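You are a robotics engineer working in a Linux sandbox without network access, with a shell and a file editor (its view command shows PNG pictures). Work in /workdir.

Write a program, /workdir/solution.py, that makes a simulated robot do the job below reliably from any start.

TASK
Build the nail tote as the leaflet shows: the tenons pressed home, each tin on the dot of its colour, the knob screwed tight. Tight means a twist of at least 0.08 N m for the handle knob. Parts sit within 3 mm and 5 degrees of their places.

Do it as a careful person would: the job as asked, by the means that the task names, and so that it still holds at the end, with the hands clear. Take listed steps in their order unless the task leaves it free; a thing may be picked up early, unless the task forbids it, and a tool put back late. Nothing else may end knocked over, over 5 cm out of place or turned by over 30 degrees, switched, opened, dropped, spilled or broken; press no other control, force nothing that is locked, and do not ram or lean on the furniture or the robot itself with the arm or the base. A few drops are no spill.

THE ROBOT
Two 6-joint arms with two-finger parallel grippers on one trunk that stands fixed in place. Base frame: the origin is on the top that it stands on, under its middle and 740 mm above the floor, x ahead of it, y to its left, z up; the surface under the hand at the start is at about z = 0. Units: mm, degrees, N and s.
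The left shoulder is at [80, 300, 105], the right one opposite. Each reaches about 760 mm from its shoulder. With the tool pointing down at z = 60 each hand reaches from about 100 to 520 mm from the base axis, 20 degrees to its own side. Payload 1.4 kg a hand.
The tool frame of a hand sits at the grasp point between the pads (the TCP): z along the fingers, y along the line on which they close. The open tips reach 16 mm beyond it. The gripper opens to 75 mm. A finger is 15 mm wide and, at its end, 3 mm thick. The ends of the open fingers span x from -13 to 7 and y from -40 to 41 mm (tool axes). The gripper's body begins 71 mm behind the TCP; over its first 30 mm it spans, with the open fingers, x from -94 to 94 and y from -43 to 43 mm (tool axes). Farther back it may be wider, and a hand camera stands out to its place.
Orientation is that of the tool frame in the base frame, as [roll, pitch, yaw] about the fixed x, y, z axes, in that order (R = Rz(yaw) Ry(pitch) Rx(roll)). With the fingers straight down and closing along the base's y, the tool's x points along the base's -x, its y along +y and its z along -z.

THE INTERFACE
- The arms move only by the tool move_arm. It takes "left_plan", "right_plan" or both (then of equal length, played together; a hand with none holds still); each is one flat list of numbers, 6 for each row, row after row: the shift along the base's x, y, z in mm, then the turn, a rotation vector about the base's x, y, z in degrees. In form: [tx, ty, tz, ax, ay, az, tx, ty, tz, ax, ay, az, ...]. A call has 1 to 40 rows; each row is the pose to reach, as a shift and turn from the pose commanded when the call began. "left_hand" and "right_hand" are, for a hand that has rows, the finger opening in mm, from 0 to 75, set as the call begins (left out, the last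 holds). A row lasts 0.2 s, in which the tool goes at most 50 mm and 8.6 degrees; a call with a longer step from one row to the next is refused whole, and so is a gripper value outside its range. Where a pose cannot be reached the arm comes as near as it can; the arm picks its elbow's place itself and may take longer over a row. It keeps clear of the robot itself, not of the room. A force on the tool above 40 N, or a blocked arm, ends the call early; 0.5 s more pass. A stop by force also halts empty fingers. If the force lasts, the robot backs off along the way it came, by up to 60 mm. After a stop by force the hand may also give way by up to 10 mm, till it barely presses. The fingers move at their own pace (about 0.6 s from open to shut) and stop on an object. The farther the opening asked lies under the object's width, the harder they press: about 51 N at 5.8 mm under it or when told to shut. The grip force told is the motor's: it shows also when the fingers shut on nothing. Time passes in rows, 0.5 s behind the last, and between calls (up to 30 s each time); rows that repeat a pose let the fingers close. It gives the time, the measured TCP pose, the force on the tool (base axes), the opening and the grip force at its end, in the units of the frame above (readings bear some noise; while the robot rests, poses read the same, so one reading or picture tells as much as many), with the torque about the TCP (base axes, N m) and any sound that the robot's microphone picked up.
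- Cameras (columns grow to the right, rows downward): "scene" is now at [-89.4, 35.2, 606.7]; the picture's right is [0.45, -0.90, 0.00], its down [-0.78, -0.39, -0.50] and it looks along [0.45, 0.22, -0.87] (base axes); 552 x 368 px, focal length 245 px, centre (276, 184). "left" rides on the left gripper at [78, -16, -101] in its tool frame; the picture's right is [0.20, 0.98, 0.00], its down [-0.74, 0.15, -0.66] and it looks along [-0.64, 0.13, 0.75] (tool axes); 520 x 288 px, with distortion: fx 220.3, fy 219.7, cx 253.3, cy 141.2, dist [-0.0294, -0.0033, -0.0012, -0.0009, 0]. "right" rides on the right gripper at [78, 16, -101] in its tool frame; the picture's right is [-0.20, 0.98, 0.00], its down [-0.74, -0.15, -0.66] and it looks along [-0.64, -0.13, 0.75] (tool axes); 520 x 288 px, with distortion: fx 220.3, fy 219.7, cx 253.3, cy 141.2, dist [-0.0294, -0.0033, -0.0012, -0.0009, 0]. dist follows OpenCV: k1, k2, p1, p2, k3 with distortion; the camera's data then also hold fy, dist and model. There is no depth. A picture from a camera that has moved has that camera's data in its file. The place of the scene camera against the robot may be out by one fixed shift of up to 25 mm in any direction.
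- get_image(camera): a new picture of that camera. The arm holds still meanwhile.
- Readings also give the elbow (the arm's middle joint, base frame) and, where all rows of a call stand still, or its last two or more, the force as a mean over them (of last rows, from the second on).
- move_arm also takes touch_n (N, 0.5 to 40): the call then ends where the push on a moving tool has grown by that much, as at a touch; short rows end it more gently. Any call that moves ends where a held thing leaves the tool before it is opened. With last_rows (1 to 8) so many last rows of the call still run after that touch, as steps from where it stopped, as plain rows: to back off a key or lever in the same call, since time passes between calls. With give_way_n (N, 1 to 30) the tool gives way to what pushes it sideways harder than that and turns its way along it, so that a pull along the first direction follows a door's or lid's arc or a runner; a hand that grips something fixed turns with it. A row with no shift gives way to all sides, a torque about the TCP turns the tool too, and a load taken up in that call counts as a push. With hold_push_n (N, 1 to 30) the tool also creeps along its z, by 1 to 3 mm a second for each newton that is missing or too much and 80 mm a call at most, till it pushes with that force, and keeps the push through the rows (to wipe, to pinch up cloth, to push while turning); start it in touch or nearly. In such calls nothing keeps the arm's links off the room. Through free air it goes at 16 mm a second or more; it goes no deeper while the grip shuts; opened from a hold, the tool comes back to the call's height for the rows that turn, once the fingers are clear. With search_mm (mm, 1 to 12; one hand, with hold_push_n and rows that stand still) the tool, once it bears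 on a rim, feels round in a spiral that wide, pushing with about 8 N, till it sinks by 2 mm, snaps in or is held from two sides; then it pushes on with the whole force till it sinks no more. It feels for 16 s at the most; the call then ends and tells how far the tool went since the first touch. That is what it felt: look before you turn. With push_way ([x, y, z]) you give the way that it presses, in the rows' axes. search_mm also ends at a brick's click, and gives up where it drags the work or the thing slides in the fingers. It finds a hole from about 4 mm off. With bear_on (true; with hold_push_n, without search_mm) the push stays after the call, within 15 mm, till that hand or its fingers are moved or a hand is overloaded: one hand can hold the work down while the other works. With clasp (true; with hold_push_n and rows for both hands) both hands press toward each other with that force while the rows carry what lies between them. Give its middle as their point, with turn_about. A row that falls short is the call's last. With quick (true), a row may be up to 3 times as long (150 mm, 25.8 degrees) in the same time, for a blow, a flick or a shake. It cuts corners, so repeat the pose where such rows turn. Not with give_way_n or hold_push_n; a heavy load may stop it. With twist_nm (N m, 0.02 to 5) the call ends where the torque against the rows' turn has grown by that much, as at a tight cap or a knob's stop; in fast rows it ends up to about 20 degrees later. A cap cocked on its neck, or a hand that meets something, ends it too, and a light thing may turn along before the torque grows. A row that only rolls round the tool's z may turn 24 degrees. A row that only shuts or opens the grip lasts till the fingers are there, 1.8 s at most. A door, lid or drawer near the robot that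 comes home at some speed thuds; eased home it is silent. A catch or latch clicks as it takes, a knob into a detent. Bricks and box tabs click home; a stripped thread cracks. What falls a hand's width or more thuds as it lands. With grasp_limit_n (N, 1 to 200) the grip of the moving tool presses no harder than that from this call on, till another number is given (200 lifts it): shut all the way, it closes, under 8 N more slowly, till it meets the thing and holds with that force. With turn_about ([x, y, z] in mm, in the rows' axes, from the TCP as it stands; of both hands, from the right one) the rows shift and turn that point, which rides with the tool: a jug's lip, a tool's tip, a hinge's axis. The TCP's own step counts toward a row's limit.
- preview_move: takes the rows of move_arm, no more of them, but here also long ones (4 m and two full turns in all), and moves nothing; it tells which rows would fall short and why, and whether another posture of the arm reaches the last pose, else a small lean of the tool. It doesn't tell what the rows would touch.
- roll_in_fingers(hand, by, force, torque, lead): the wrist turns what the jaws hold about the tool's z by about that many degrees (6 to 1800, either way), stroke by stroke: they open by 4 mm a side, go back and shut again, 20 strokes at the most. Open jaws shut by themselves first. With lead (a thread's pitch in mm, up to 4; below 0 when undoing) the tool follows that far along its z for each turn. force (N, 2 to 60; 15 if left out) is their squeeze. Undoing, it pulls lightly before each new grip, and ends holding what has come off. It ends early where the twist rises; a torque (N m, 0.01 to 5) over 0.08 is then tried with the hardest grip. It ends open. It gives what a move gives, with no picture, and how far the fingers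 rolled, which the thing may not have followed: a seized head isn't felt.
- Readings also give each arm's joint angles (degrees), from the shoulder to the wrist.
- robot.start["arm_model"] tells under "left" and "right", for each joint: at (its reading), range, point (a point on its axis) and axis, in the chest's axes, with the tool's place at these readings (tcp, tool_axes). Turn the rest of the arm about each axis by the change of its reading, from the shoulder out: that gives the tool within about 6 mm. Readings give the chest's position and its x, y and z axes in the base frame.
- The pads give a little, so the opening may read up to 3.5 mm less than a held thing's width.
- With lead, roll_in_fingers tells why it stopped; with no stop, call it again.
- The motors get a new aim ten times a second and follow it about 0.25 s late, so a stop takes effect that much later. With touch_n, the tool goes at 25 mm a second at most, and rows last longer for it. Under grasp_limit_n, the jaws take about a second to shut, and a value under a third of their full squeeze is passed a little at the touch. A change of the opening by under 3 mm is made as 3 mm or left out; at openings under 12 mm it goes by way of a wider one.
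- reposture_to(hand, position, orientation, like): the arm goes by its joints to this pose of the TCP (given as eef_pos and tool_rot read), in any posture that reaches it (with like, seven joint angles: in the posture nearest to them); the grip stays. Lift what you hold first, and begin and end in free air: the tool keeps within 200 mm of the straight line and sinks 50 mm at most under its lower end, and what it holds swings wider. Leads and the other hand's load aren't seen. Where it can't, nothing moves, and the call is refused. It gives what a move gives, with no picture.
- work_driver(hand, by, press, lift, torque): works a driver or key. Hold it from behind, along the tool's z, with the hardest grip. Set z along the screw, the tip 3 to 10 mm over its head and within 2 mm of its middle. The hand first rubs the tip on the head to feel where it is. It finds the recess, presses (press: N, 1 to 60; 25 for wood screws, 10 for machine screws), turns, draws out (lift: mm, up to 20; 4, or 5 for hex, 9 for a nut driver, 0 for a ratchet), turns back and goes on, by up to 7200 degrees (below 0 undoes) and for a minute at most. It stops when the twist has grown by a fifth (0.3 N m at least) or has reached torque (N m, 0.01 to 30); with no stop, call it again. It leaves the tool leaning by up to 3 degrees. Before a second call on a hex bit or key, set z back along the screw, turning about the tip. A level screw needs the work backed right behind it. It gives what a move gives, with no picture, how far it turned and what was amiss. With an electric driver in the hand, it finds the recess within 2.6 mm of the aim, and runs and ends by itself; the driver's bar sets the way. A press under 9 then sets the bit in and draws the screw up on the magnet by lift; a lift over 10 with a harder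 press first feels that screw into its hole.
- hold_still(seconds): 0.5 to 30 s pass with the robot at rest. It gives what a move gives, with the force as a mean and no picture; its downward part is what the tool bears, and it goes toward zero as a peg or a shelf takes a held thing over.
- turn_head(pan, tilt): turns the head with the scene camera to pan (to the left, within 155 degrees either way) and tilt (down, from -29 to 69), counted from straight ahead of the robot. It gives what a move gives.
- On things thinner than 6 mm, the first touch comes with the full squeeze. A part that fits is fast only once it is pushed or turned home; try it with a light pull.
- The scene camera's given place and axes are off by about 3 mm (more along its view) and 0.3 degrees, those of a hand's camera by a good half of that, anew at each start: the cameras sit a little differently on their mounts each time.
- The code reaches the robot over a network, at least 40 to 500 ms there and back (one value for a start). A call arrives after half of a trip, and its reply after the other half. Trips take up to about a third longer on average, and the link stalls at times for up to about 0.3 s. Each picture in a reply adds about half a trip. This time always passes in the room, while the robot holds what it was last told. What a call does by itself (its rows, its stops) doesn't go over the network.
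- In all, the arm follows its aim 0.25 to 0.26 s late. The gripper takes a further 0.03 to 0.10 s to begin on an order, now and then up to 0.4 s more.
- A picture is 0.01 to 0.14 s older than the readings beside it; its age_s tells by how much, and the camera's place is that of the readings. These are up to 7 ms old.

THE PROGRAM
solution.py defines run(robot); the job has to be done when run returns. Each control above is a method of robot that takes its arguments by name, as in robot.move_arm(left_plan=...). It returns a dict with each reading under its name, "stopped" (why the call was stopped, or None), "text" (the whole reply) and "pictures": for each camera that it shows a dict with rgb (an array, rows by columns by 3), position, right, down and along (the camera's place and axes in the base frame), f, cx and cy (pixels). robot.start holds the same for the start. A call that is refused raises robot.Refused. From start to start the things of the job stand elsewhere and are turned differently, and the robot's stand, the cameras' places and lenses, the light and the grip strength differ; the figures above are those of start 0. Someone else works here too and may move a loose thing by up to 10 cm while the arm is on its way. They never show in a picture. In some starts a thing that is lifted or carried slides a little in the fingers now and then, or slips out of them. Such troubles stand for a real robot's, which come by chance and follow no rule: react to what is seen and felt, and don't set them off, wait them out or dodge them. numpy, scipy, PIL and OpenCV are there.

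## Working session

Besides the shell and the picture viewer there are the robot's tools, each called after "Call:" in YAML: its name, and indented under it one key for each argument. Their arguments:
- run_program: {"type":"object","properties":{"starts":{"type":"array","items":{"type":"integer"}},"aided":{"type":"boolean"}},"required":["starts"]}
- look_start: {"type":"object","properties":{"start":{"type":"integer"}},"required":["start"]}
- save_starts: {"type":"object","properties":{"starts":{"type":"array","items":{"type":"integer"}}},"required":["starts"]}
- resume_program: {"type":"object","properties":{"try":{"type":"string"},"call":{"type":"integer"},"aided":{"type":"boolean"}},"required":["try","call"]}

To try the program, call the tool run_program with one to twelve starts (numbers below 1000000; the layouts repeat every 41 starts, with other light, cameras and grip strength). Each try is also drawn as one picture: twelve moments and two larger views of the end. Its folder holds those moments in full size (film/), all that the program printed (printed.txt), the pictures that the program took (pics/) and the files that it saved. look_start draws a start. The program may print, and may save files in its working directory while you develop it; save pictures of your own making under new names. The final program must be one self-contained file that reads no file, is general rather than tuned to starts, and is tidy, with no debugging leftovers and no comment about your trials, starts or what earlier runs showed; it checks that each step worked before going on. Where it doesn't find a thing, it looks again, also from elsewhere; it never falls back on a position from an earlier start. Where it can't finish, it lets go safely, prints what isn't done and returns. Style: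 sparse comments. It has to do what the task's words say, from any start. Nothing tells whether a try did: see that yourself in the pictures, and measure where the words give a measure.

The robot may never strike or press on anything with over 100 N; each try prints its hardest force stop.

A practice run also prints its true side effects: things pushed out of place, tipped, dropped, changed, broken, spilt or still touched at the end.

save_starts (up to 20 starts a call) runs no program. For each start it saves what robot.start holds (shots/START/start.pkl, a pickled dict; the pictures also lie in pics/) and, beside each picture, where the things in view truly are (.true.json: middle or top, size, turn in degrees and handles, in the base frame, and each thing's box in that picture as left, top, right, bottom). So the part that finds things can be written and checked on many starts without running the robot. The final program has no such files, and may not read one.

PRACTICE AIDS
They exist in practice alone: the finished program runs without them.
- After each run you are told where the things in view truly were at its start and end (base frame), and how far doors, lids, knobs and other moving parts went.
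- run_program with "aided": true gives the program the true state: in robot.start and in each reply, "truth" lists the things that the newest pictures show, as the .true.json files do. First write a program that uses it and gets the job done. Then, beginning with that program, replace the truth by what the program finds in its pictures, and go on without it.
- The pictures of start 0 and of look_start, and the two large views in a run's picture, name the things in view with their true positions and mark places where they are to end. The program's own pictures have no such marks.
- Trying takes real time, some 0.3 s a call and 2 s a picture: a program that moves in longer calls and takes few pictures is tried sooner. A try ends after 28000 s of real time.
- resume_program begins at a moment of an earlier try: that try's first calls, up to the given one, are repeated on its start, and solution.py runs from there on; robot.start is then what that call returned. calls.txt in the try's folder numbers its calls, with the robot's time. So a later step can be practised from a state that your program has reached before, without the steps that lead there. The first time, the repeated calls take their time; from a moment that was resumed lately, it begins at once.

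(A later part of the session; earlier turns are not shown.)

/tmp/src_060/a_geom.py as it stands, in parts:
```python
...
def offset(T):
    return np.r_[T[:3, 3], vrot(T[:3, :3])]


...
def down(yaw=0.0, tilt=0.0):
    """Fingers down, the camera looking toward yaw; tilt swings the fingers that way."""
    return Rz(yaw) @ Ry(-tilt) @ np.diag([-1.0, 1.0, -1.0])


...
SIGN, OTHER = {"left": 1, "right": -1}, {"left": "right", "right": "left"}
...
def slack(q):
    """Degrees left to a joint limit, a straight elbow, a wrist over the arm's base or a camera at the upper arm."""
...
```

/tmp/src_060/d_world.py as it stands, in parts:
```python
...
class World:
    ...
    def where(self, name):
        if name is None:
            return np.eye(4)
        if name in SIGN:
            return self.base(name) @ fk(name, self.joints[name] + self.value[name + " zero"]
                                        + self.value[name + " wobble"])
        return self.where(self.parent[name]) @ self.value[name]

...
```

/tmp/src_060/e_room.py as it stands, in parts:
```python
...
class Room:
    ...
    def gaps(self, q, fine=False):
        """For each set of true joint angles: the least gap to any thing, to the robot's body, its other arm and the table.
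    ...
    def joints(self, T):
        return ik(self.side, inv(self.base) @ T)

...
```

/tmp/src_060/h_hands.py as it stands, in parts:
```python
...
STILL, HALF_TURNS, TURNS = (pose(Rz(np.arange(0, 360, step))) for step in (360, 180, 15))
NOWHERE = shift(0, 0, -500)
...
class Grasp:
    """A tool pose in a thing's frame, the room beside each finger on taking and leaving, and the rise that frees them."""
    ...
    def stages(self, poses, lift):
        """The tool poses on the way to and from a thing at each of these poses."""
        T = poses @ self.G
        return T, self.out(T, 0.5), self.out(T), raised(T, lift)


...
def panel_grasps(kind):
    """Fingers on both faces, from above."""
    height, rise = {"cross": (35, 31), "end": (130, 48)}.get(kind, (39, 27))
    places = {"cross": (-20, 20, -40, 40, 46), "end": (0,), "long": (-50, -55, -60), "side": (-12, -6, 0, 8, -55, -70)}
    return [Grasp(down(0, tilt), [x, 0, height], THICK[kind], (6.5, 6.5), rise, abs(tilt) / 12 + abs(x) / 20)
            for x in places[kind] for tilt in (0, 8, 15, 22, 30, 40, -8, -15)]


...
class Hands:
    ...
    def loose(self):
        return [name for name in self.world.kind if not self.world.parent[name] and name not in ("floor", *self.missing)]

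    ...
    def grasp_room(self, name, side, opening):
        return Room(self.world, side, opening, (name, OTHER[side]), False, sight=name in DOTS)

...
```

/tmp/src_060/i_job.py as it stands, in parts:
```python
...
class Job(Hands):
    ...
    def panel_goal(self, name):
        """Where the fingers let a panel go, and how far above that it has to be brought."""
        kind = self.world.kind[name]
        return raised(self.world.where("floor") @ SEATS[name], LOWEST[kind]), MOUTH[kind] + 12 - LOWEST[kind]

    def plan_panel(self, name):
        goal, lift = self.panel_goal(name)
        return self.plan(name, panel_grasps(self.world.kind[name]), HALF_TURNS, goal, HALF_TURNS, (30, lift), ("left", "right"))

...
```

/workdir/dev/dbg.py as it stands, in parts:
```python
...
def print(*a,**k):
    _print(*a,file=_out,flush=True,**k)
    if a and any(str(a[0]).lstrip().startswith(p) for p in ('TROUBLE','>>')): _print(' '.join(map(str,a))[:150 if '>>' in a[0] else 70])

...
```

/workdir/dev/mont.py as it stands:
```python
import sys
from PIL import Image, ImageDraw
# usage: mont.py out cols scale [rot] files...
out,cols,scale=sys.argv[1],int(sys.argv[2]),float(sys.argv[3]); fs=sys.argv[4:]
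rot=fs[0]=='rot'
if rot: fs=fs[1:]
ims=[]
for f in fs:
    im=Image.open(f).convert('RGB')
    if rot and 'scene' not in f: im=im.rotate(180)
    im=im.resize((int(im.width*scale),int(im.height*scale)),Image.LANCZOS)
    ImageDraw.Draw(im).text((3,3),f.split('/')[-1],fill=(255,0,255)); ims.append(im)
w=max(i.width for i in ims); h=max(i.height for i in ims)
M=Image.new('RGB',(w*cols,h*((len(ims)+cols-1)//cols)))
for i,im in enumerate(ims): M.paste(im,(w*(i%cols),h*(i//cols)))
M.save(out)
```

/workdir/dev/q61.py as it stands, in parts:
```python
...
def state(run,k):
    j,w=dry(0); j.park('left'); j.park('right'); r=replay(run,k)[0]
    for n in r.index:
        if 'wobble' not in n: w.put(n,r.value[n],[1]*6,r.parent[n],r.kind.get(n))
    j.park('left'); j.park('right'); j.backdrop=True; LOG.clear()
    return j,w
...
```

```bash
cd /workdir; grep -v '^  grip' runs/060_start302/log.txt | cut -c1-200 | awk '/== CK cross 1/,0' | head -60; echo ======; grep -v '^  grip' runs/060_start271/log.txt | cut -c1-200 | awk '/== CK side 1/,0' | head -24
```

```text
== CK cross 1 call 105 pic 39 t 217.8
  see 40 l long 0.58 side1 0.66 side2 0.62 cross1 0.38 cross2 0.53 end1 0.49 end2 0.44 rod 0.31
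  see 41 l long 0.58 side1 0.64 side2 0.71 cross1 0.38 cross2 0.56 end1 0.56 end2 0.55 rod 0.30
  pick cross 1 left [  0.4  -0.6 -21.8] [0.6 0.5 0.6] [0.6 0.5 0.6] 36.4
  see 42 l floor 0.76 long 0.62 side1 0.49 cross1 0.48 cross2 0.85 rod 0.30 tote 0.76
  see 43 r floor 0.69 long 0.49 side1 0.41 side2 0.43 cross1 0.55 cross2 0.70 end1 0.48 end2 0.52 tote 0.69
  see 44 l floor 0.74 long 0.57 side1 0.64 cross1 0.61 cross2 0.51 end1 0.27 rod 0.29 tote 0.74
  see 45 r floor 0.67 long 0.21 side1 0.49 side2 0.41 cross1 0.54 cross2 0.74 end1 0.50 end2 0.43 rod 0.30 tote 0.67
  tenon (1, -1, 1) [ 0.5  4.2  5.   4.1 10.3 11.2] [ 1.2 -2.6  2.  -0.8 -0.1 -0.4]
  see 46 l floor 0.72 long 0.57 side1 0.43 cross1 0.30 rod 0.24 tote 0.64
  see 47 r floor 0.64 long 0.39 side1 0.45 side2 0.45 cross1 0.57 cross2 0.73 end1 0.48 end2 0.55 tote 0.62
  lift 0.9865202977013888
  make way right
  see 48 l floor 0.75 long 0.44 side1 0.46 cross1 0.28 tote 0.52
  press cross 1 17 1
== CK cross 2 call 144 pic 48 t 296.0
  see 49 l long 0.43 side1 0.56 side2 0.63 cross2 0.42 end1 0.36 end2 0.47 rod 0.19
  see 50 l long 0.31 side1 0.59 side2 0.69 cross2 0.49 end1 0.48 end2 0.59 rod 0.17
  pick cross 2 left [ -2.2  -0.1 -22.3] [ 2.2 -1.1  1.9] [0.  0.5 0.1] 13.5
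  see 51 l tote 0.00
  sought tote 101.7 [165.2  18.9  14.   -0.    0.1 -92.1]
  TROUBLE the tote has been pushed 51 [('fit_panel', 2327), ('insert_panel', 2356), ('look_both', 1758), ('look', 1751)]
  see 52 s floor 0.84 long 0.70 side1 0.27 side2 0.52 cross1 0.51 cross2 0.42 end1 0.68 end2 0.72 rod 0.52 tote 0.78
  see 53 l floor 0.71 long 0.50 cross1 0.49 cross2 0.05 rod 0.21 tote 0.65
  see 54 r floor 0.47 long 0.36 side1 0.37 cross1 0.28 cross2 0.25 end1 0.49 rod 0.38 tote 0.45
>> slid cross 2 20.0 54
  TROUBLE the cross 2 has slid in the fingers 54 [('fit_panel', 2327), ('insert_panel', 2356), ('look_both', 1769)]
  see 55 s floor 0.81 cross1 0.62 cross2 0.64 end1 0.68 end2 0.73 rod 0.50 tote 0.77
  see 56 l floor 0.74 cross1 0.37 cross2 0.22 tote 0.66
  see 57 r floor 0.74 long 0.43 side1 0.53 side2 0.34 cross1 0.70 cross2 0.40 end1 0.45 end2 0.57 tote 0.74
  see 58 l floor 0.77 cross1 0.32 cross2 0.51 tote 0.67
  see 59 r floor 0.75 long 0.56 side1 0.51 side2 0.38 cross1 0.33 cross2 0.52 end1 0.50 end2 0.51 rod 0.34 tote 0.70
  !! preview left hand would fall short: row 1, 2 (row 1: the arm would meet the robot's body; short by 11.0 mm and 3.0 degrees; no clear posture reaches the last pose from here; it does with the tool
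  !! preview left hand would fall short: row 1, 2, 3 (row 1: the arm would meet the robot's body; short by 16.0 mm and 2.0 degrees; no clear posture reaches the last pose from here; it does with the t
  TROUBLE the left arm would meet the robot 59 [('fit_panel', 2327), ('insert_panel', 2357), ('enter_tenon', 2395), ('guide', 1265)]
  see 60 s floor 0.87 long 0.75 side1 0.44 side2 0.66 cross2 0.60 end1 0.38 end2 0.56 rod 0.42
  see 61 l floor 0.76 cross1 0.34 cross2 0.41 tote 0.66
  see 62 r floor 0.72 long 0.49 side1 0.50 side2 0.38 cross1 0.69 cross2 0.53 end1 0.44 end2 0.64 tote 0.72
  see 63 l floor 0.72 cross1 0.29 cross2 0.24 tote 0.62
  see 64 r floor 0.74 long 0.48 side1 0.51 side2 0.36 cross1 0.29 cross2 0.59 end1 0.50 end2 0.52 rod 0.32 tote 0.69
  !! preview left hand would fall short: row 1, 2 (row 1: the arm would meet the robot's body; short by 11.0 mm and 2.0 degrees; no clear posture reaches the last pose from here; it does with the tool
  !! preview left hand would fall short: row 1, 2, 3 (row 1: the arm would meet the robot's body; short by 6.0 mm and 1.0 degrees; no clear posture reaches the last pose from here; it does with the to
  TROUBLE the left arm would meet the robot 64 [('fit_panel', 2327), ('insert_panel', 2357), ('enter_tenon', 2395), ('guide', 1265)]
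  see 65 s floor 0.86 long 0.75 side1 0.43 side2 0.66 cross2 0.51 end1 0.37 end2 0.55 rod 0.41
  see 66 l floor 0.74 cross1 0.37 cross2 0.19 tote 0.65
  see 67 r floor 0.74 long 0.46 side1 0.46 side2 0.38 cross1 0.80 cross2 0.38 end1 0.48 end2 0.60 tote 0.75
  see 68 l floor 0.77 cross1 0.32 cross2 0.50 tote 0.67
  see 69 r floor 0.75 long 0.55 side1 0.54 side2 0.36 cross1 0.37 cross2 0.56 end1 0.45 end2 0.65 rod 0.43 tote 0.70
  !! preview left hand would fall short: row 1, 2 (row 1: the arm would meet the robot's body; short by 12.0 mm and 3.0 degrees; no clear posture reaches the last pose from here; it does with the tool
  !! preview left hand would fall short: row 1, 2, 3 (row 1: the arm would meet the robot's body; short by 15.0 mm and 3.0 degrees; no clear posture reaches the last pose from here; it does with the t
  TROUBLE the left arm would meet the robot 69 [('fit_panel', 2327), ('insert_panel', 2357), ('enter_tenon', 2395), ('guide', 1265)]
  see 70 s floor 0.87 long 0.75 side1 0.43 side2 0.66 cross2 0.52 end1 0.39 end2 0.55 rod 0.42
  see 71 l floor 0.76 cross1 0.34 cross2 0.40 tote 0.67
  see 72 r floor 0.73 long 0.39 side1 0.55 side2 0.34 cross1 0.69 cross2 0.56 end1 0.45 end2 0.65 tote 0.73
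  see 73 l floor 0.74 cross1 0.33 cross2 0.50 tote 0.65
  see 74 r floor 0.74 long 0.55 side1 0.51 side2 0.37 cross1 0.41 cross2 0.55 end1 0.49 end2 0.51 rod 0.36 tote 0.71
  !! preview left hand would fall short: row 1, 2 (row 1: the arm would meet the robot's body; short by 14.0 mm and 2.0 degrees; no clear posture reaches the last pose from here; it does with the tool
  !! preview left hand would fall short: row 1, 2, 3 (row 1: the arm would meet the robot's body; short by 16.0 mm and 3.0 degrees; no clear posture reaches the last pose from here; it does with the t
  TROUBLE the left arm would meet the robot 74 [('fit_panel', 2327), ('insert_panel', 2357), ('enter_tenon', 2395), ('guide', 1265)]
  see 75 s floor 0.87 long 0.75 side1 0.43 side2 0.66 cross2 0.66 end1 0.33 end2 0.57 rod 0.40
======
== CK side 1 call 281 pic 79 t 564.8
  see 80 l floor 0.70 long 0.86 side1 0.42 side2 0.53 cross1 0.65 cross2 0.53 end1 0.55 end2 0.46 tote 0.60
  see 81 l floor 0.68 long 0.89 side1 0.32 side2 0.49 cross1 0.67 cross2 0.59 end1 0.53 end2 0.46 tote 0.60
  pick side 1 left [  0.7   0.3 -18.7] [0.4 0.2 0.4] [0.4 0.2 0.4] 11.9
  see 82 l floor 0.66 long 0.66 side1 0.66 side2 0.70 cross1 0.65 cross2 0.64 end1 0.60 end2 0.48 tote 0.57
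  see 83 r floor 0.49 long 0.71 side1 0.59 side2 0.22 cross1 0.60 cross2 0.57 end1 0.51 end2 0.62 rod 0.47 tote 0.58
  see 84 l floor 0.56 long 0.72 side1 0.57 side2 0.68 cross1 0.69 cross2 0.46 end1 0.41 end2 0.46 tote 0.52
  see 85 r floor 0.47 long 0.72 side1 0.66 side2 0.49 cross1 0.60 cross2 0.56 end1 0.42 end2 0.64 rod 0.47 tote 0.56
  notch [-2.7  1.2 43.1  0.7  1.1 -0.5] [ 0.5  1.1  1.4  0.2 -0.1  0.3]
  see 86 l floor 0.57 long 0.63 side1 0.67 side2 0.75 cross1 0.52 cross2 0.64 end2 0.46 tote 0.54
  see 87 r floor 0.52 long 0.80 side1 0.65 side2 0.66 cross1 0.66 cross2 0.64 end1 0.56 end2 0.65 rod 0.43 tote 0.64
  lift 0.3915202089910692
== CK side 2 call 307 pic 87 t 614.6
  TROUBLE no hand can bring the side 2 to its place 87 [('fit_panel', 2327), ('insert_panel', 2348)]
  see 88 s floor 0.77 long 0.76 side1 0.77 side2 0.65 cross1 0.66 cross2 0.68 end1 0.76 end2 0.68 rod 0.47 tote 0.74
  TROUBLE no hand can bring the side 2 to its place 88 [('fit_panel', 2327), ('insert_panel', 2348)]
  see 89 s floor 0.76 long 0.77 side1 0.78 side2 0.65 cross1 0.66 cross2 0.68 end1 0.75 end2 0.68 rod 0.48 tote 0.73
  TROUBLE no hand can bring the side 2 to its place 89 [('fit_panel', 2327), ('insert_panel', 2348)]
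  see 90 s floor 0.76 long 0.76 side1 0.78 side2 0.65 cross1 0.65 cross2 0.68 end1 0.75 end2 0.67 rod 0.48 tote 0.73
  TROUBLE no hand can bring the side 2 to its place 90 [('fit_panel', 2327), ('insert_panel', 2348)]
  see 91 s floor 0.77 long 0.76 side1 0.78 side2 0.65 cross1 0.66 cross2 0.69 end1 0.76 end2 0.68 rod 0.47 tote 0.74
  TROUBLE no hand can bring the side 2 to its place 91 [('fit_panel', 2327), ('insert_panel', 2348)]
  see 92 s floor 0.76 long 0.76 side1 0.79 side2 0.65 cross1 0.66 cross2 0.69 end1 0.76 end2 0.68 rod 0.46 tote 0.74
  TROUBLE no hand can bring the side 2 to its place 92 [('fit_panel', 2327), ('insert_panel', 2348)]
```

```bash
cd /workdir/dev; export OMP_NUM_THREADS=1; cat > q80.py <<'EOF'
from q61 import *
j,w=state('060_start271',88); name='side 2'
print(offset(w.where('floor')),offset(w.value['left base']),offset(w.value['right base']),offset(w.where(name)))
goal,lift=j.panel_goal(name)
for side in SIGN:
  for tag,T,l in (('from',w.where(name),30),('to',goal,lift)):
    rf=j.grasp_room(name,side,21); res=[]
    for g in panel_grasps('side'):
        Q=rf.joints(np.array(g.stages(T@HALF_TURNS,l)))
        for i in range(2):
            G=rf.gaps(Q[:,i],True).min(1); s=3*rf.slack(Q[:,i]).min()-3
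            res.append((min(s,G[0],2.7+.45*G[1],G[2],2*G[3]),s,*G,np.degrees(np.arccos(-g.G[2,2]))*np.sign(-g.G[2,0]),g.G[0,3],i))
    print(side,tag); print(np.array(sorted(res,reverse=True)[:7]).round(1))
print(j.plan_panel(name).ease)
for n in j.loose():
    v=w.value[n]; w.value[n]=NOWHERE; print(n,offset(v)[:2],j.plan_panel(name).ease); w.value[n]=v
EOF
python3 q80.py; python3 mont.py /tmp/m.jpg 2 0.7 ../runs/060_start70/o139_s.jpg ../runs/060_start302/o052_s.jpg ../runs/060_start271/o088_s.jpg ../runs/060_start95/o023_s.jpg; ls ../runs/060_start95/o0[0-3]*_s.jpg; sed -n 128,173p src/b_shapes.py
```

```text
[249.92  85.13  14.01  -0.03   0.   -92.16] [-40.12   5.21  -0.76   0.22  -0.36   0.21] [-7.89  3.17 -1.32  0.36 -1.16 -0.06] [499.79 242.82   3.69   0.38  -0.53 -90.2 ]
left from
[[  2.9   5.4   2.9 117.3 509.5  70.3 -15.  -70.    1. ]
 [  2.5   4.6   2.5 117.3 515.9  70.3 -15.  -55.    1. ]
 [ -0.6  -0.6   1.8 117.4 533.6  70.2 -15.  -12.    1. ]
 [ -1.6  -1.6   1.7 117.4 535.9  70.2 -15.   -6.    1. ]
 [ -2.7  -2.7   1.7 117.4 538.2  70.2 -15.    0.    1. ]
 [ -4.3  -4.3   1.6 117.5 541.3  70.2 -15.    8.    1. ]
 [ -5.3  -5.3   5.5 117.4 508.4  80.4  -8.  -55.    1. ]]
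left to
[[ 27.6  79.6  27.6  89.5 326.3  99.5  22.   -6.    0. ]
 [ 26.3  80.7  26.3  92.4 320.3  99.5  22.    0.    0. ]
 [ 25.2  64.2  25.2  94.5 312.  102.2  15.  -12.    0. ]
 [ 24.8  82.4  24.8  85.1 331.5  83.1  30.    0.    0. ]
 [ 23.4  64.8  23.4  97.5 306.  102.2  15.   -6.    0. ]
 [ 23.   76.3  23.   86.7 332.1  99.5  22.  -12.    0. ]
 [ 22.2  78.7  22.2  82.4 336.6  83.1  30.   -6.    0. ]]
right from
[[-15.7 -15.7  10.9 121.2 350.2  38.   40.  -70.    1. ]
 [-15.7 -15.7  10.3 121.2 341.5  35.7  40.  -55.    1. ]
 [-15.7 -15.7   3.1 121.2 336.8   4.6  30.  -55.    1. ]
 [-15.7 -15.7   2.  121.1 344.5  14.2  30.  -70.    1. ]
 [-16.4 -15.7 -16.4 119.1 318.6  19.7  40.  -12.    1. ]
 [-18.2 -15.7 -18.2 117.1 308.8   8.   40.    8.    1. ]
 [-21.8 -15.7 -21.8 118.5 315.6  16.1  40.   -6.    1. ]]
right to
[[ 28.   72.5  28.  107.4 175.8  99.5  22.   -6.    1. ]
 [ 26.2  70.4  26.2 107.8 171.7  99.5  22.    0.    1. ]
 [ 25.3  62.9  25.3 109.1 167.9 102.2  15.  -12.    1. ]
 [ 24.7  83.3  24.7 105.5 179.2  83.1  30.    0.    1. ]
 [ 23.1  60.5  23.1 109.5 163.9 102.2  15.   -6.    1. ]
 [ 22.5  85.1  22.5 105.1 183.6  83.1  30.   -6.    1. ]
 [ 22.5  74.5  22.5 107.  180.   99.5  22.  -12.    1. ]]
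-0.5740102808283893
red [449.51  78.12] -0.5740102808283893
yellow [143.64 350.76] -0.5740102808283893
blue [ 179.13 -258.27] -0.5740102808283893
white [ 237.76 -161.13] -0.5740102808283893
black [334.33 -85.51] -0.5740102808283893
orange [125.94 156.03] -0.5740102808283893
knob [ 21.65 175.23] -0.5740102808283893
../runs/060_start95/o001_s.jpg
../runs/060_start95/o002_s.jpg
../runs/060_start95/o003_s.jpg
../runs/060_start95/o004_s.jpg
../runs/060_start95/o005_s.jpg
../runs/060_start95/o006_s.jpg
../runs/060_start95/o007_s.jpg
../runs/060_start95/o008_s.jpg
../runs/060_start95/o009_s.jpg
../runs/060_start95/o010_s.jpg
../runs/060_start95/o011_s.jpg
../runs/060_start95/o012_s.jpg
../runs/060_start95/o013_s.jpg
../runs/060_start95/o014_s.jpg
../runs/060_start95/o015_s.jpg
../runs/060_start95/o016_s.jpg
../runs/060_start95/o017_s.jpg
../runs/060_start95/o022_s.jpg
    return [(a, mouth), (a, 20), (b, 20), (b, mouth)]


# The tote's own frame lies in the middle of the floor's top face, with x toward the knob.
FLOOR_TOP, CROSS_X, END_X, SIDE_Y, ROD_Z = 14.0, 31.0, 96.0, 58.0, 130.0
TIN_RADIUS, TIN_HEIGHT = 20.0, 58.0
DOTS = {"white": (-62.5, 29), "black": (0, 29), "orange": (62.5, 29),
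        "red": (-62.5, -29), "yellow": (0, -29), "blue": (62.5, -29)}
ROUND = (*DOTS, "knob")
SLOTS = [rectangle(width, 60, s * x) for x, width in ((CROSS_X, 8), (END_X, 12)) for s in (-1, 1)]
FOOT = [(30, -12), (30, 0), (72, 0), (72, 40)] + notch(SIDE_Y, 8.8, 40, -1)
SHAPES = {
    "floor": Prism(rectangle(235.5, 149.5), -FLOOR_TOP, 0, marks=[circle(11, *at, n=24) for at in DOTS.values()] + SLOTS),
    "cross": panel(FOOT + [(4.3, 40), (4.3, 20)], 8),
    "end": panel(FOOT + [(46, 40), (23, 120), (20, 144), (9, 154)], 12, [circle(8.5, 0, ROD_Z, 24)]),
    "long": panel(notch(CROSS_X, 8.8, 0) + [(89, 0), (89, 40)], 8),
    "side": panel(notch(CROSS_X, 8.8, 0) + notch(END_X, 12.8, 0) + [(115, 0), (115, 40)], 8),
    "rod": Lathe([(0, -113), (13, -113), (13, -103), (8, -103), (8, 102), (7, 103), (3.6, 103), (3.6, 111), (0, 113)],
                 pose(Ry(90))),
    "tin": Lathe([(0, 0), *((TIN_RADIUS, z) for z in (0, 10, 34.5, TIN_HEIGHT)), (0, TIN_HEIGHT)]),
    "knob": Lathe([(0, 0), (14, 0), (14, 12), (13.2, 15), (11.4, 17.6), (8.4, 19.9), (4.5, 21.4), (0, 22)]),
}

OWN_FEET = [("robot", block(64, 200, 0, 8), shift(60, y, 0)) for y in (-300, 300)]
OWN_FEET += [("robot", block(70, 70, 0, 130), shift(x, y, 0)) for x, y in ((60, -300), (60, 300), (-4, 0))]

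# How each kind can rest on the table: as the job takes it first, then tipped over.
RESTS = {"floor": [shift(0, 0, FLOOR_TOP)], "rod": [pose(Ry(1.4), [0, 0, 10.5])],
         "tin": [np.eye(4), pose(Ry(90), [-TIN_HEIGHT / 2, 0, TIN_RADIUS]), pose(Rx(180), [0, 0, TIN_HEIGHT])],
         "knob": [np.eye(4), pose(Ry(90), [-8, 0, 14]), pose(Rx(180), [0, 0, 22])],
         "cross": [shift(0, 0, 12), pose(Rx(90), [0, 14, 4])], "end": [shift(0, 0, 12), pose(Rx(90), [0, 60, 6])],
         "long": [np.eye(4), pose(Rx(90), [0, 20, 4])], "side": [np.eye(4), pose(Rx(90), [0, 20, 4])]}
WEIGHT = {"floor": 3.0, "end": 1.5, "tin": 1.5, "cross": 0.5, "long": 0.5, "side": 0.6}

# The racks and the leaflet stand together, in a frame at the middle of the long divider's rack.
RACKED = {"long": pose(Rz(-90), [0, 0, 4]), "side 1": pose(Rz(-90), [40, 0, 4]), "side 2": pose(Rz(-90), [80, 0, 4]),
          "cross 1": shift(-125, 207, 16), "cross 2": shift(-125, 249, 16), "end 1": shift(-125, 291, 16),
          "end 2": shift(-125, 333, 16), "rod": pose(Rz(-90), [24, 250, 22])}
FIXTURES = [("rails", rails(148, 18, [(0, 9), (40, 9), (80, 9)]), np.eye(4)),
            ("rails", rails(72, 21.5, [(207, 9), (249, 9), (291, 13), (333, 13)]), pose(Rz(90), [-125, 0, 0])),
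            ("plate", block(122, 160, 0, 4), shift(40, 0, 0)), ("plate", block(88, 168, 0, 4), shift(-125, 271, 0)),
            ("cradle", panel([(55, 3), (55, 22), (65, 22), (65, 0)], 28), pose(Rz(90), [24, 255, 0])),
            ("other kit", block(40, 230, 0, 30), shift(10, -450, 0)),
            ("other kit", block(260, 300, 0, 50), shift(-10, -660, 0))]
FIXTURES += [("board", block(40, width, 0, 320), pose(Ry(22), [134, y, -8]))
             for y, width in ((15, 430), (-565, 440), (600, 440))]Traceback (most recent call last):
  File "/workdir/dev/mont.py", line 9, in <module>
    im=Image.open(f).convert('RGB')
       ~~~~~~~~~~^^^
    fp = builtins.open(filename, "rb")
FileNotFoundError: [Errno 2] No such file or directory: '../runs/060_start95/o023_s.jpg'
```

View /tmp/m.jpg

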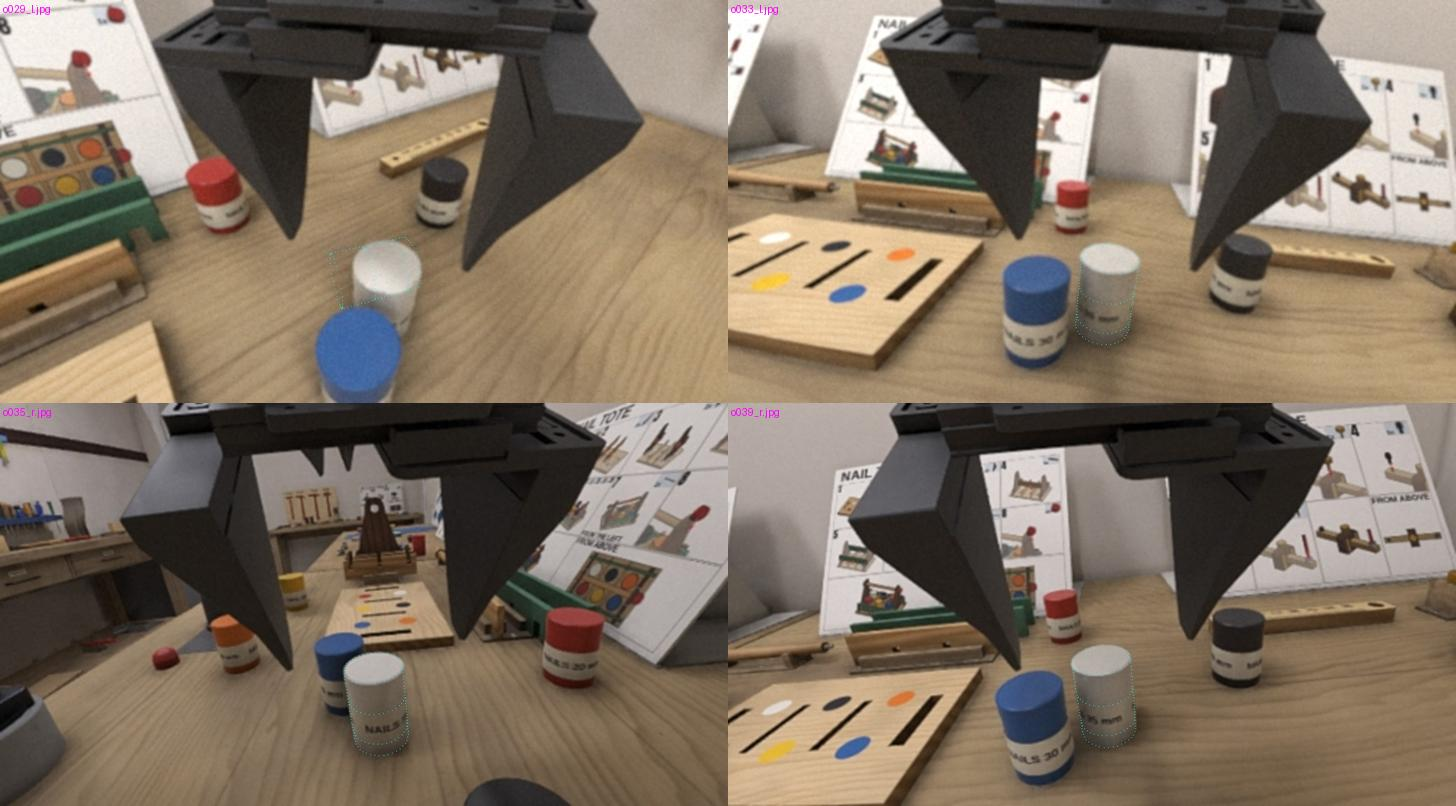

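```bash
cd /workdir/dev; export OMP_NUM_THREADS=1; cat > q80.py <<'EOF'
from q61 import *
j,w=state('060_start271',88); name='side 2'
goal,lift=j.panel_goal(name); goal1=j.panel_goal('side 1')[0]; w.value['side 1']=NOWHERE
rf=j.grasp_room(name,'left',21); res=[]
for x in (-85,-70,-55,-45,-12,0,12,55,70):
  for tilt in (0,-8,-12,-15,-20,-25):
    g=Grasp(down(0,tilt),[x,0,39],8,(6.5,6.5),27); r=[x,tilt]
    for T,l in ((w.where(name),30),(goal,lift),(goal1,lift)):
        Q=rf.joints(np.array(g.stages(T@HALF_TURNS,l))); o=[]
        for i in range(2):
            G=rf.gaps(Q[:,i],True).min(1); s=3*rf.slack(Q[:,i]).min()-3
            o.append((min(s,G[0],2.7+.45*G[1],G[2],2*G[3]),s,G[0],G[1]))
        r+=max(o)
    if r[2]>-2: res.append(r)
print(np.array(res).round(1))
EOF
python3 q80.py; python3 mont.py /tmp/m.jpg 2 0.7 ../runs/060_start70/o139_s.jpg ../runs/060_start302/o052_s.jpg ../runs/060_start271/o088_s.jpg ../runs/060_start95/o009_s.jpg; grep -n "see" ../runs/060_start95/log.txt | head -24 | cut -c1-150
```

```text
[[-85.  -12.    0.3   0.3   4.6 117.5 -18.   16.1 -18.  102.1 -17.6  10.  -17.6 108.6]
 [-85.  -15.    3.3   5.8   3.3 117.4 -20.7  11.5 -20.7 102.9 -20.4   5.2 -20.4 109.1]
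 [-85.  -20.    0.7  13.9   0.7 117.2 -25.    3.7 -25.  104.1 -24.7  -3.1 -24.7 110.1]
 [-70.  -12.    0.8   0.8   4.3 117.4   4.6  14.7   4.6 103.    6.5   6.5  11.8 109.3]
 [-70.  -15.    2.9   5.4   2.9 117.3  -5.2   9.7  -5.2 103.8   1.3   1.3   7.6 109.8]
 [-70.  -20.    0.3  12.4   0.3 117.2 -21.7   1.2 -21.7 105.1  -7.8  -7.8   0.3 110.8]
 [-55.  -12.    0.6   0.6   3.9 117.3 -12.   13.  -12.  103.9 -12.    2.7 -12.  110. ]
 [-55.  -15.    2.5   4.6   2.5 117.3 -15.2   7.6 -15.2 104.7 -15.2  -3.  -15.2 110.6]
 [-55.  -20.   -0.1  10.4  -0.1 117.2 -23.4  -1.6 -23.4 106.  -19.1 -12.9 -19.1 111.6]
 [-45.  -12.    0.2   0.2   3.7 117.3 -17.5  11.7 -17.5 104.5 -17.7 -16.7 -17.7 106.3]
 [-45.  -15.    2.3   3.7   2.3 117.3 -18.6   6.  -18.6 105.3 -18.8 -14.3 -18.8 105.9]
 [-45.  -20.   -0.3   8.8  -0.3 117.3 -21.   -3.7 -21.  106.6 -21.  -10.7 -21.  105.3]
 [-12.  -15.   -0.6  -0.6   1.8 117.4 -12.1  -0.4 -12.1 107.4 -12.2   1.1 -12.2 104.9]
 [-12.  -20.   -0.9   2.1  -0.9 117.5 -13.4 -11.6 -13.4 108.7 -13.6   5.6 -13.6 104.4]
 [  0.  -20.   -1.   -0.9  -1.  117.6 -15.1 -15.1 -10.4 109.5 -10.6  11.8 -10.6 104.2]]
2:  see 1 s floor 0.86 tote 0.86
3:  see 2 s long 0.80 side1 0.49 side2 0.48 cross1 0.60 cross2 0.67 end1 0.67 end2 0.72 rod 0.49
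4:  see 3 s black 0.77
5:  see 4 s orange 0.77
6:  see 5 s red 0.79
7:  see 6 s yellow 0.81
8:  see 7 s blue 0.81
9:  see 8 s knob 0.90
10:  see 9 s floor 0.81 tote 0.81
11:  see 10 s long 0.81 side1 0.53 side2 0.68 cross1 0.60 cross2 0.61 end1 0.68 end2 0.71 rod 0.40
12:  see 11 s black 0.77
13:  see 12 s orange 0.74
14:  see 13 s red 0.79
15:  see 14 s yellow 0.82
16:  see 15 s blue 0.83
17:  see 16 s knob 0.91
18:  see 17 s 
19:  see 18 l floor 0.88 long 0.74 side1 0.73 side2 0.36 cross1 0.53 cross2 0.50 end1 0.88 rod 0.31 red 0.46 yellow 0.57 blue 0.63 knob 0.83 tote 0.88
20:  see 19 l floor 0.74 long 0.75 side1 0.77 side2 0.31 cross1 0.55 cross2 0.57 end1 0.51 end2 0.66 rod 0.78 black 0.64 red 0.58 white 0.43 tote 0.74
21:  see 20 r floor 0.67 long 0.72 side1 0.82 side2 0.32 cross1 0.56 cross2 0.68 end1 0.39 end2 0.22 rod 0.18 white 0.18 tote 0.67
22:  see 21 r floor 0.77 long 0.74 side1 0.78 side2 0.45 cross1 0.48 cross2 0.40 end1 0.36 rod 0.38 white 0.12 tote 0.77
23:  see 22 s floor 0.82 long 0.74 side1 0.50 side2 0.70 cross1 0.57 cross2 0.67 end1 0.66 end2 0.71 rod 0.33 black 0.81 orange 0.75 red 0.78 yellow 0
25:  see 23 l floor 0.77 tote 0.77
26:  see 24 l floor 0.74 tote 0.74
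```

View /tmp/m.jpg

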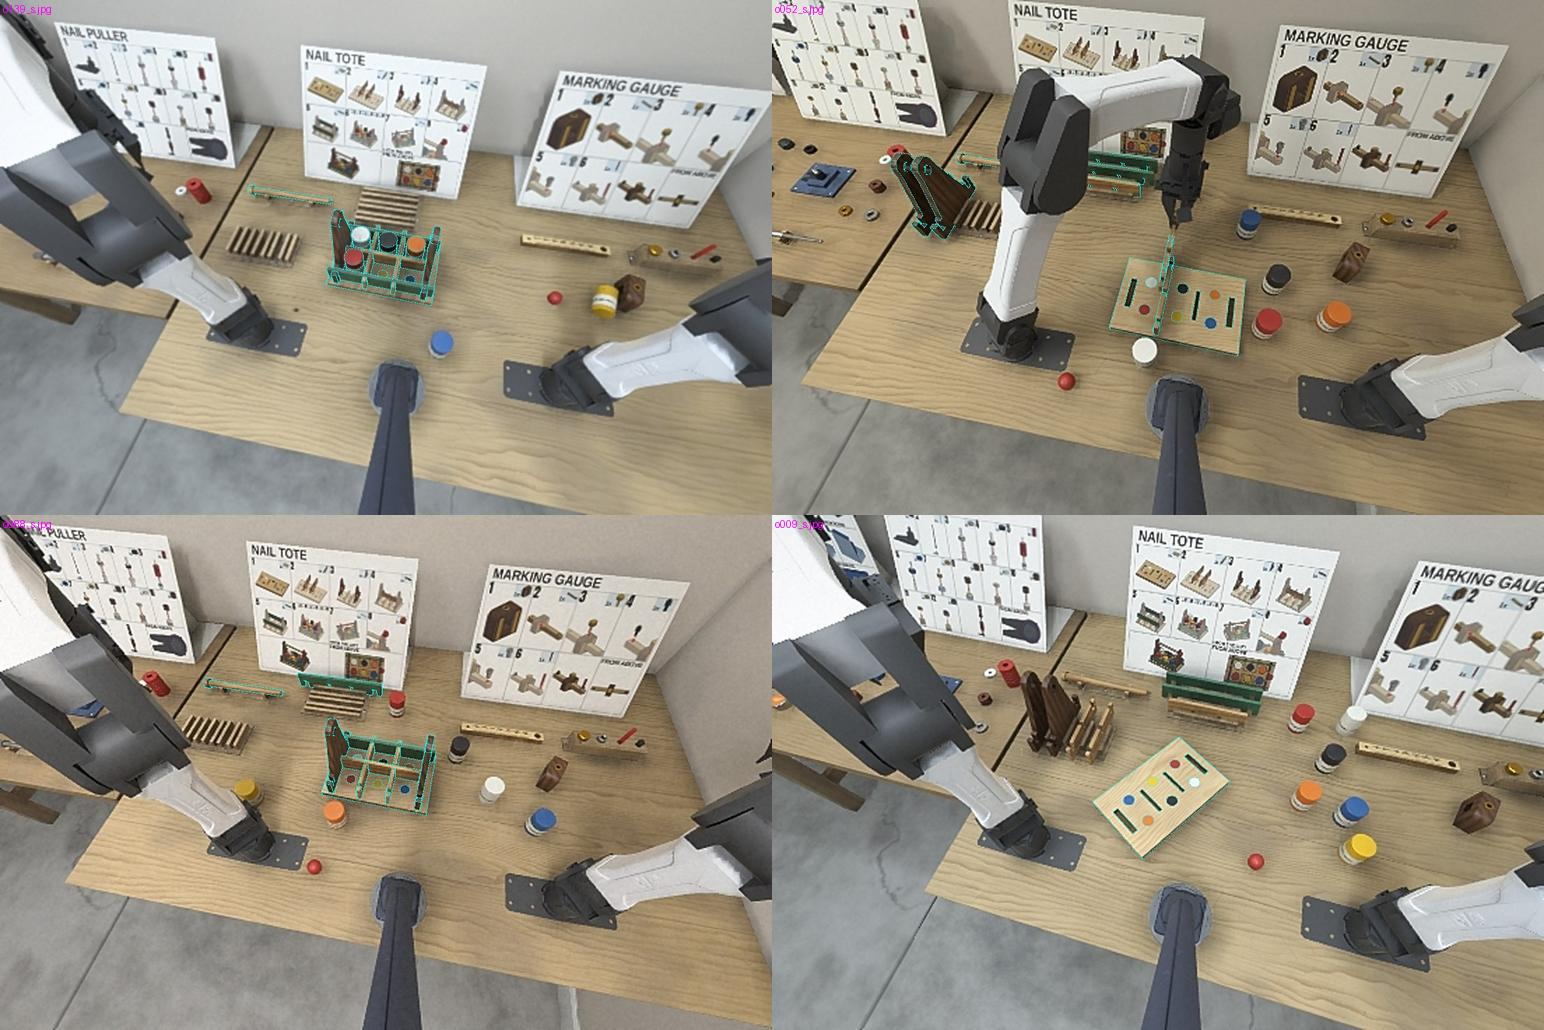

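```bash
cd /workdir; f(){ grep -v '^  grip' runs/060_start$1/log.txt | cut -c1-230 | grep -B$3 -A$4 -m$5 "$2"; echo ======; }; f 93 "TROUBLE the red" 8 0 2 | grep -v "see .* floor"; f 68 TROUBLE 7 3 1 | cut -c1-200; f 69 TROUBLE 3 2 1; f 86 "slid end" 4 2 2 | cut -c1-120; grep -h "wriggle" runs/060_start*/log.txt | wc -l; grep -c "tenon" runs/060_start*/log.txt; grep -h "^  knob" runs/060_start*/log.txt | cut -c1-60; sed -n 1,60p dev/src/c_vision.py | grep -n -A12 "def sample"
```

```text
  set [ 0.8  0.3  0.6  0.5 -0.2 -0.8] [0.3 0.3]
== CK red tin call 414 pic 116 t 653.8
  aside red left 12.4 [ -8.3   0.   39.8   0.  124.    0. ] [ 220. -120.    0.    0.    0.  -30.]
  see 117 l red 0.48
  TROUBLE the red is not where it was 117 [('set_tin', 2213), ('place_tin', 2219), ('make_handy', 2153), ('move_aside', 2138)]
--
  see 121 l red 0.59
  hunt red left 121 0.75 0.59 0.7 [ 160.9 -302.8   -0.7    0.     0.  -146.2]
  see 122 l yellow 0.65 knob 0.83 blue 0.66
  see 123 l red 0.60
  hunt red left 123 0.83 0.6 1.0 [ 160.5 -302.2    0.     0.     0.  -147.4]
>> found red [ 160.2 -302.1   29. ] tilt 0 t 731 [4.8 5.1 0. ] 0
  aside red left 12.0 [ -8.3   0.   39.8   0.  124.    0. ] [ 220. -120.    0.    0.    0.  -30.]
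  see 124 l red 0.49
  TROUBLE the red is not where it was 124 [('set_tin', 2213), ('place_tin', 2219), ('make_handy', 2153), ('move_aside', 2138)]
======
== CK yellow tin call 488 pic 125 t 704.4
  make way right
  tin left 12.0 37.0
  see 126 l yellow 0.64
  !! preview left hand would fall short: row 1, 2, 3 (row 1: the arm would meet the other arm; short by 5.0 mm and 0.0 degrees; another posture of the arm reaches the last pose)
  see 127 l yellow 0.46
  !! preview left hand would fall short: row 4, 5 (row 4: the arm would meet the other arm; short by 5.0 mm and 0.0 degrees; no clear posture reaches the last pose from here; it does with the tool tur
  TROUBLE the left arm would meet the robot 127 [('set_tin', 2213), ('place_tin', 2225), ('pick', 2050), ('take', 2026)]
  see 128 s floor 0.59 long 0.73 side1 0.51 side2 0.76 cross1 0.60 cross2 0.72 end1 0.56 end2 0.63 rod 0.32 white 0.58 black 0.55 orange 0.56 red 0.57 tote 0.62
  tin right 11.4 10.0
  see 129 r yellow 0.60
======
  press end 2 17 1
== CK long call 246 pic 65 t 351.1
  !! t=355  ['left hand : row 11 (row 11: the arm would meet the other arm; short by 7.0 mm and 2.0 degrees)']
  TROUBLE the left arm cannot stand there 65 [('fit_panel', 2327), ('insert_panel', 2350), ('pick', 2050), ('take', 2013)]
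  see 66 s floor 0.79 long 0.69 side1 0.46 side2 0.68 cross1 0.62 cross2 0.56 end1 0.83 end2 0.63 rod 0.30 tote 0.72
  see 67 l floor 0.61 long 0.53 side1 0.54 side2 0.46 cross1 0.44 cross2 0.58 end1 0.48 tote 0.54
======
  see 57 l floor 0.70 long 0.79 side1 0.77 side2 0.75 cross1 0.32 cross2 0.56 end1 0.62 end2 0.71 rod 0.33 tote 0.56
  see 58 r floor 0.53 long 0.77 side1 0.89 side2 0.68 cross1 0.58 cross2 0.42 end1 0.42 end2 0.57 rod 0.42 tote 0.48
  see 59 l floor 0.68 long 0.79 side1 0.73 side2 0.77 cross1 0.27 cross2 0.54 end1 0.57 end2 0.66 rod 0.40 tote 0.55
  see 60 r floor 0.51 long 0.76 side1 0.81 side2 0.63 cross1 0.53 cross2 0.45 end1 0.41 end2 0.14 rod 0.41 tote 0.47
>> slid end 2 35.6 60
  TROUBLE the end 2 has slid in the fingers 60 [('fit_panel', 2327), ('insert_panel', 2357), ('enter_tenon', 2388), ('lo
  see 61 s floor 0.78 long 0.73 side1 0.47 side2 0.58 cross1 0.77 cross2 0.58 end1 0.77 end2 0.72 rod 0.50 tote 0.75
  see 62 l floor 0.69 long 0.80 side1 0.78 side2 0.74 cross1 0.31 cross2 0.60 end1 0.62 end2 0.68 rod 0.35 tote 0.57
  see 63 r floor 0.48 long 0.77 side1 0.85 side2 0.65 cross1 0.59 cross2 0.40 end1 0.42 end2 0.59 rod 0.45 tote 0.47
  see 64 l floor 0.67 long 0.80 side1 0.72 side2 0.80 cross1 0.22 cross2 0.49 end1 0.57 end2 0.67 rod 0.40 tote 0.53
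  see 65 r floor 0.55 long 0.59 side1 0.68 side2 0.47 cross1 0.54 cross2 0.40 end1 0.39 end2 0.14 rod 0.40 tote 0.46
>> slid end 2 35.3 65
  TROUBLE the end 2 has slid in the fingers 65 [('fit_panel', 2327), ('insert_panel', 2357), ('enter_tenon', 2388), ('lo
  see 66 s floor 0.78 long 0.74 side1 0.48 side2 0.59 cross1 0.77 cross2 0.56 end1 0.78 end2 0.72 rod 0.50 tote 0.74
======
28
runs/060_start101/log.txt:4
runs/060_start271/log.txt:4
runs/060_start302/log.txt:13
runs/060_start64/log.txt:4
runs/060_start65/log.txt:4
runs/060_start67/log.txt:4
runs/060_start68/log.txt:5
runs/060_start69/log.txt:5
runs/060_start70/log.txt:6
runs/060_start86/log.txt:6
runs/060_start93/log.txt:4
runs/060_start95/log.txt:4
  knob 7.7 10.0 10.8 [-0.3 -0.5 -0.2] [-0.3  2.9 -0.7]
  knob 7.9 10.2 10.1 [-1.  -0.1  1.1] [ 0.8  3.5 -0.6]
  knob 7.0 9.0 8.7 [ 0.2  1.3 -0.3] [ 0.3  3.2 -0.2]
  knob 5.5 7.5 8.1 [ 0.8 -1.2  0.2] [-0.8  2.4 -0.4]
  knob 7.5 9.2 9.4 [0.3 0.9 0.3] [ 0.   3.5 -0.1]
  knob 6.4 8.8 7.3 [-0.8  0.7  0.5] [ 1.2  0.9 -0.5]
  knob 8.0 10.3 11.0 [-0.7 -1.2  0.4] [ 0.5  2.1 -0.4]
  knob 7.3 10.1 9.9 [-2.   0.9  0.2] [ 1.3  4.  -0.6]
  knob 6.8 8.2 9.2 [-0.  -0.2 -0.1] [-0.1  2.8 -0.6]
37:    def sample(image, uv):
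38-        n = uv.size // 2
39-        grid = np.resize(uv.astype(np.float32), (n // 100 + 1, 100, 2))
40-        out = cv2.remap(image, grid, None, cv2.INTER_LINEAR, borderMode=cv2.BORDER_CONSTANT)
41-        return out.reshape(-1, *image.shape[2:])[:n].reshape(uv.shape[:-1] + image.shape[2:])
42-
43-    def mask(self, P):
44-        """Leaves out what lies behind the hull of these points, given in the camera's axes."""
45-        if P[:, 2].max() > 15:
46-            uv = self.pixel(np.maximum(P, [-np.inf, -np.inf, 15]))
47-            hull = cv2.convexHull(np.round(np.clip(uv, -3000, 3000)).astype(np.int32))
48-            cv2.fillConvexPoly(self.free, hull, 0)
49-            cv2.polylines(self.free, [hull], True, 0, 7)
```

```bash
cd /workdir; for f in runs/05[345]_start*/log.txt runs/060_start{67,86,93,95}/log.txt; do awk -v f=$(dirname $f | sed 's/runs.//') '/^  hunt/{n=$2; k=($3~/^[12]$/)?1:0; s=s" "$(5+k)"/"$(6+k)} /^>> found/{print f,n,"OK",s; s=""} /TROUBLE/{if(s!=""){print f,n,"FAIL",substr(s,1,70); s=""}}' $f; done | cut -c1-130 | awk '{k=$1$2$3; if(c[k]++<2)print}' | head -70
```

```text
053_start0 white OK  0.68/0.63 0.65/0.47
053_start0 white OK  0.66/0.6 0.64/0.47
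053_start1 cross FAIL  0.26/0.34 0.23/0 0.21/0 0.22/0 0.2/0 0.2/0 0.18/0 0.19/0.32 0.19/0 0.
053_start1 cross FAIL  0.26/0.33 0.25/0 0.23/0 0.23/0 0.18/0 0.2/0.3 0.18/0 0.19/0 0.18/0 0.
053_start10 floor OK  0.86/0.8 0.85/0.93
053_start10 end OK  0.59/0.56 0.59/0.56
053_start10 end OK  0.36/0.44 0.47/0.59
053_start10 long OK  0.46/0.6 0.37/0.56
053_start10 long OK  0.49/0.69 0.49/0.58
053_start10 side OK  0.77/0.57 0.77/0.77
053_start13 white OK  0.52/0.44 0.48/0.37
053_start13 white OK  0.55/0.49 0.6/0.52
053_start15 orange OK  0.57/0.58 0.58/0.44
053_start15 orange OK  0.57/0.52 0.57/0.56
053_start15 red OK  0.46/0.5 0.54/0.6
053_start15 blue OK  0.54/0.63 0.55/0.55
053_start15 blue OK  0.58/0.65 0.59/0.54
053_start17 yellow OK  0.79/0.61 0.87/0.63
053_start17 blue OK  1.0/0.67 1.02/0.65
053_start17 blue OK  0.71/0.66 0.65/0.66
053_start17 knob OK  1.19/0.71 1.14/0.52 1.15/0.83
053_start2 white OK  0.59/0.43 0.61/0.44
053_start2 white OK  0.61/0.42 0.62/0.45
053_start5 orange OK  0.83/0.65 0.84/0.51
053_start5 orange OK  0.86/0.66 0.88/0.5
053_start7 floor OK  0.96/0.88 0.86/0.92
053_start8 floor OK  0.85/0.86 0.85/0.83
053_start8 cross FAIL  0.13/0 0.13/0 0.13/0 0.12/0 0.12/0 0.12/0 0.12/0 0.12/0 0.12/0 0.12/0
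053_start8 cross FAIL  0.13/0 0.13/0.37 0.13/0 0.12/0 0.11/0 0.12/0 0.12/0 0.12/0 0.11/0.44 
053_start9 white OK  0.61/0.61 0.61/0.36
053_start9 white OK  0.65/0.59 0.65/0.35
053_start9 black OK  0.69/0.64 0.77/0.57
053_start9 orange OK  0.49/0.62 0.59/0.55
053_start9 rod FAIL  0.34/0 0.35/0.49 0.39/0 0.33/0 0.26/0 0.26/0 0.27/0.33 0.26/0 0.25/0 
053_start9 rod OK  0.33/0 0.32/0 0.31/0.42 0.31/0 0.26/0 0.27/0 0.26/0.33 0.26/0 0.23/0 0.21/0 0.2/0 0.21/0.47
053_start9 rod FAIL  0.44/0 0.43/0.48 0.41/0 0.38/0 0.35/0 0.37/0.34 0.37/0.32 0.37/0 0.36
053_start9 rod OK  0.42/0 0.44/0 0.41/0 0.38/0.38 0.35/0.38
054_start43 knob OK  1.25/0.5 1.32/0.69
054_start47 orange OK  0.66/0.55 0.65/0.63 0.67/0.69
054_start52 end OK  0.44/0.55 0.44/0.61
054_start52 black OK  0.79/0.66 0.86/0.6
054_start52 red OK  0.37/0.61 0.5/0.58
054_start52 red OK  0.35/0.5 0.5/0.55
054_start61 white OK  0.66/0.42 0.69/0.34 0.68/0.37
054_start66 white OK  0.72/0.48 0.69/0.4
055_start41 blue OK  0.42/0.51 0.5/0.63
055_start42 orange OK  0.61/0.59 0.63/0.42
055_start46 white OK  0.59/0 0.56/0.41 0.61/0.39
055_start50 end OK  0.52/0.58 0.5/0.51
055_start50 orange OK  0.56/0.54 0.63/0.59
055_start50 blue OK  0.38/0.64 0.42/0.57
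055_start60 blue OK  0.71/0.69 0.79/0.58
055_start62 yellow OK  0.59/0.61 0.62/0.52
060_start67 blue OK  0.69/0.65 0.78/0.61
060_start86 red OK  0.2/0.63 0.1/0.38 0.15/0.45 0.28/0.58
060_start93 red OK  0.75/0.59 0.83/0.6
060_start93 red OK  0.77/0.59 0.84/0.6
060_start93 blue OK  0.69/0.65 0.39/0 0.51/0.61
060_start95 white OK  0.25/0 0.22/0.34 0.21/0 0.19/0.43 0.15/0 0.15/0 0.17/0.39
060_start95 white OK  0.49/0.43 0.46/0.37
```

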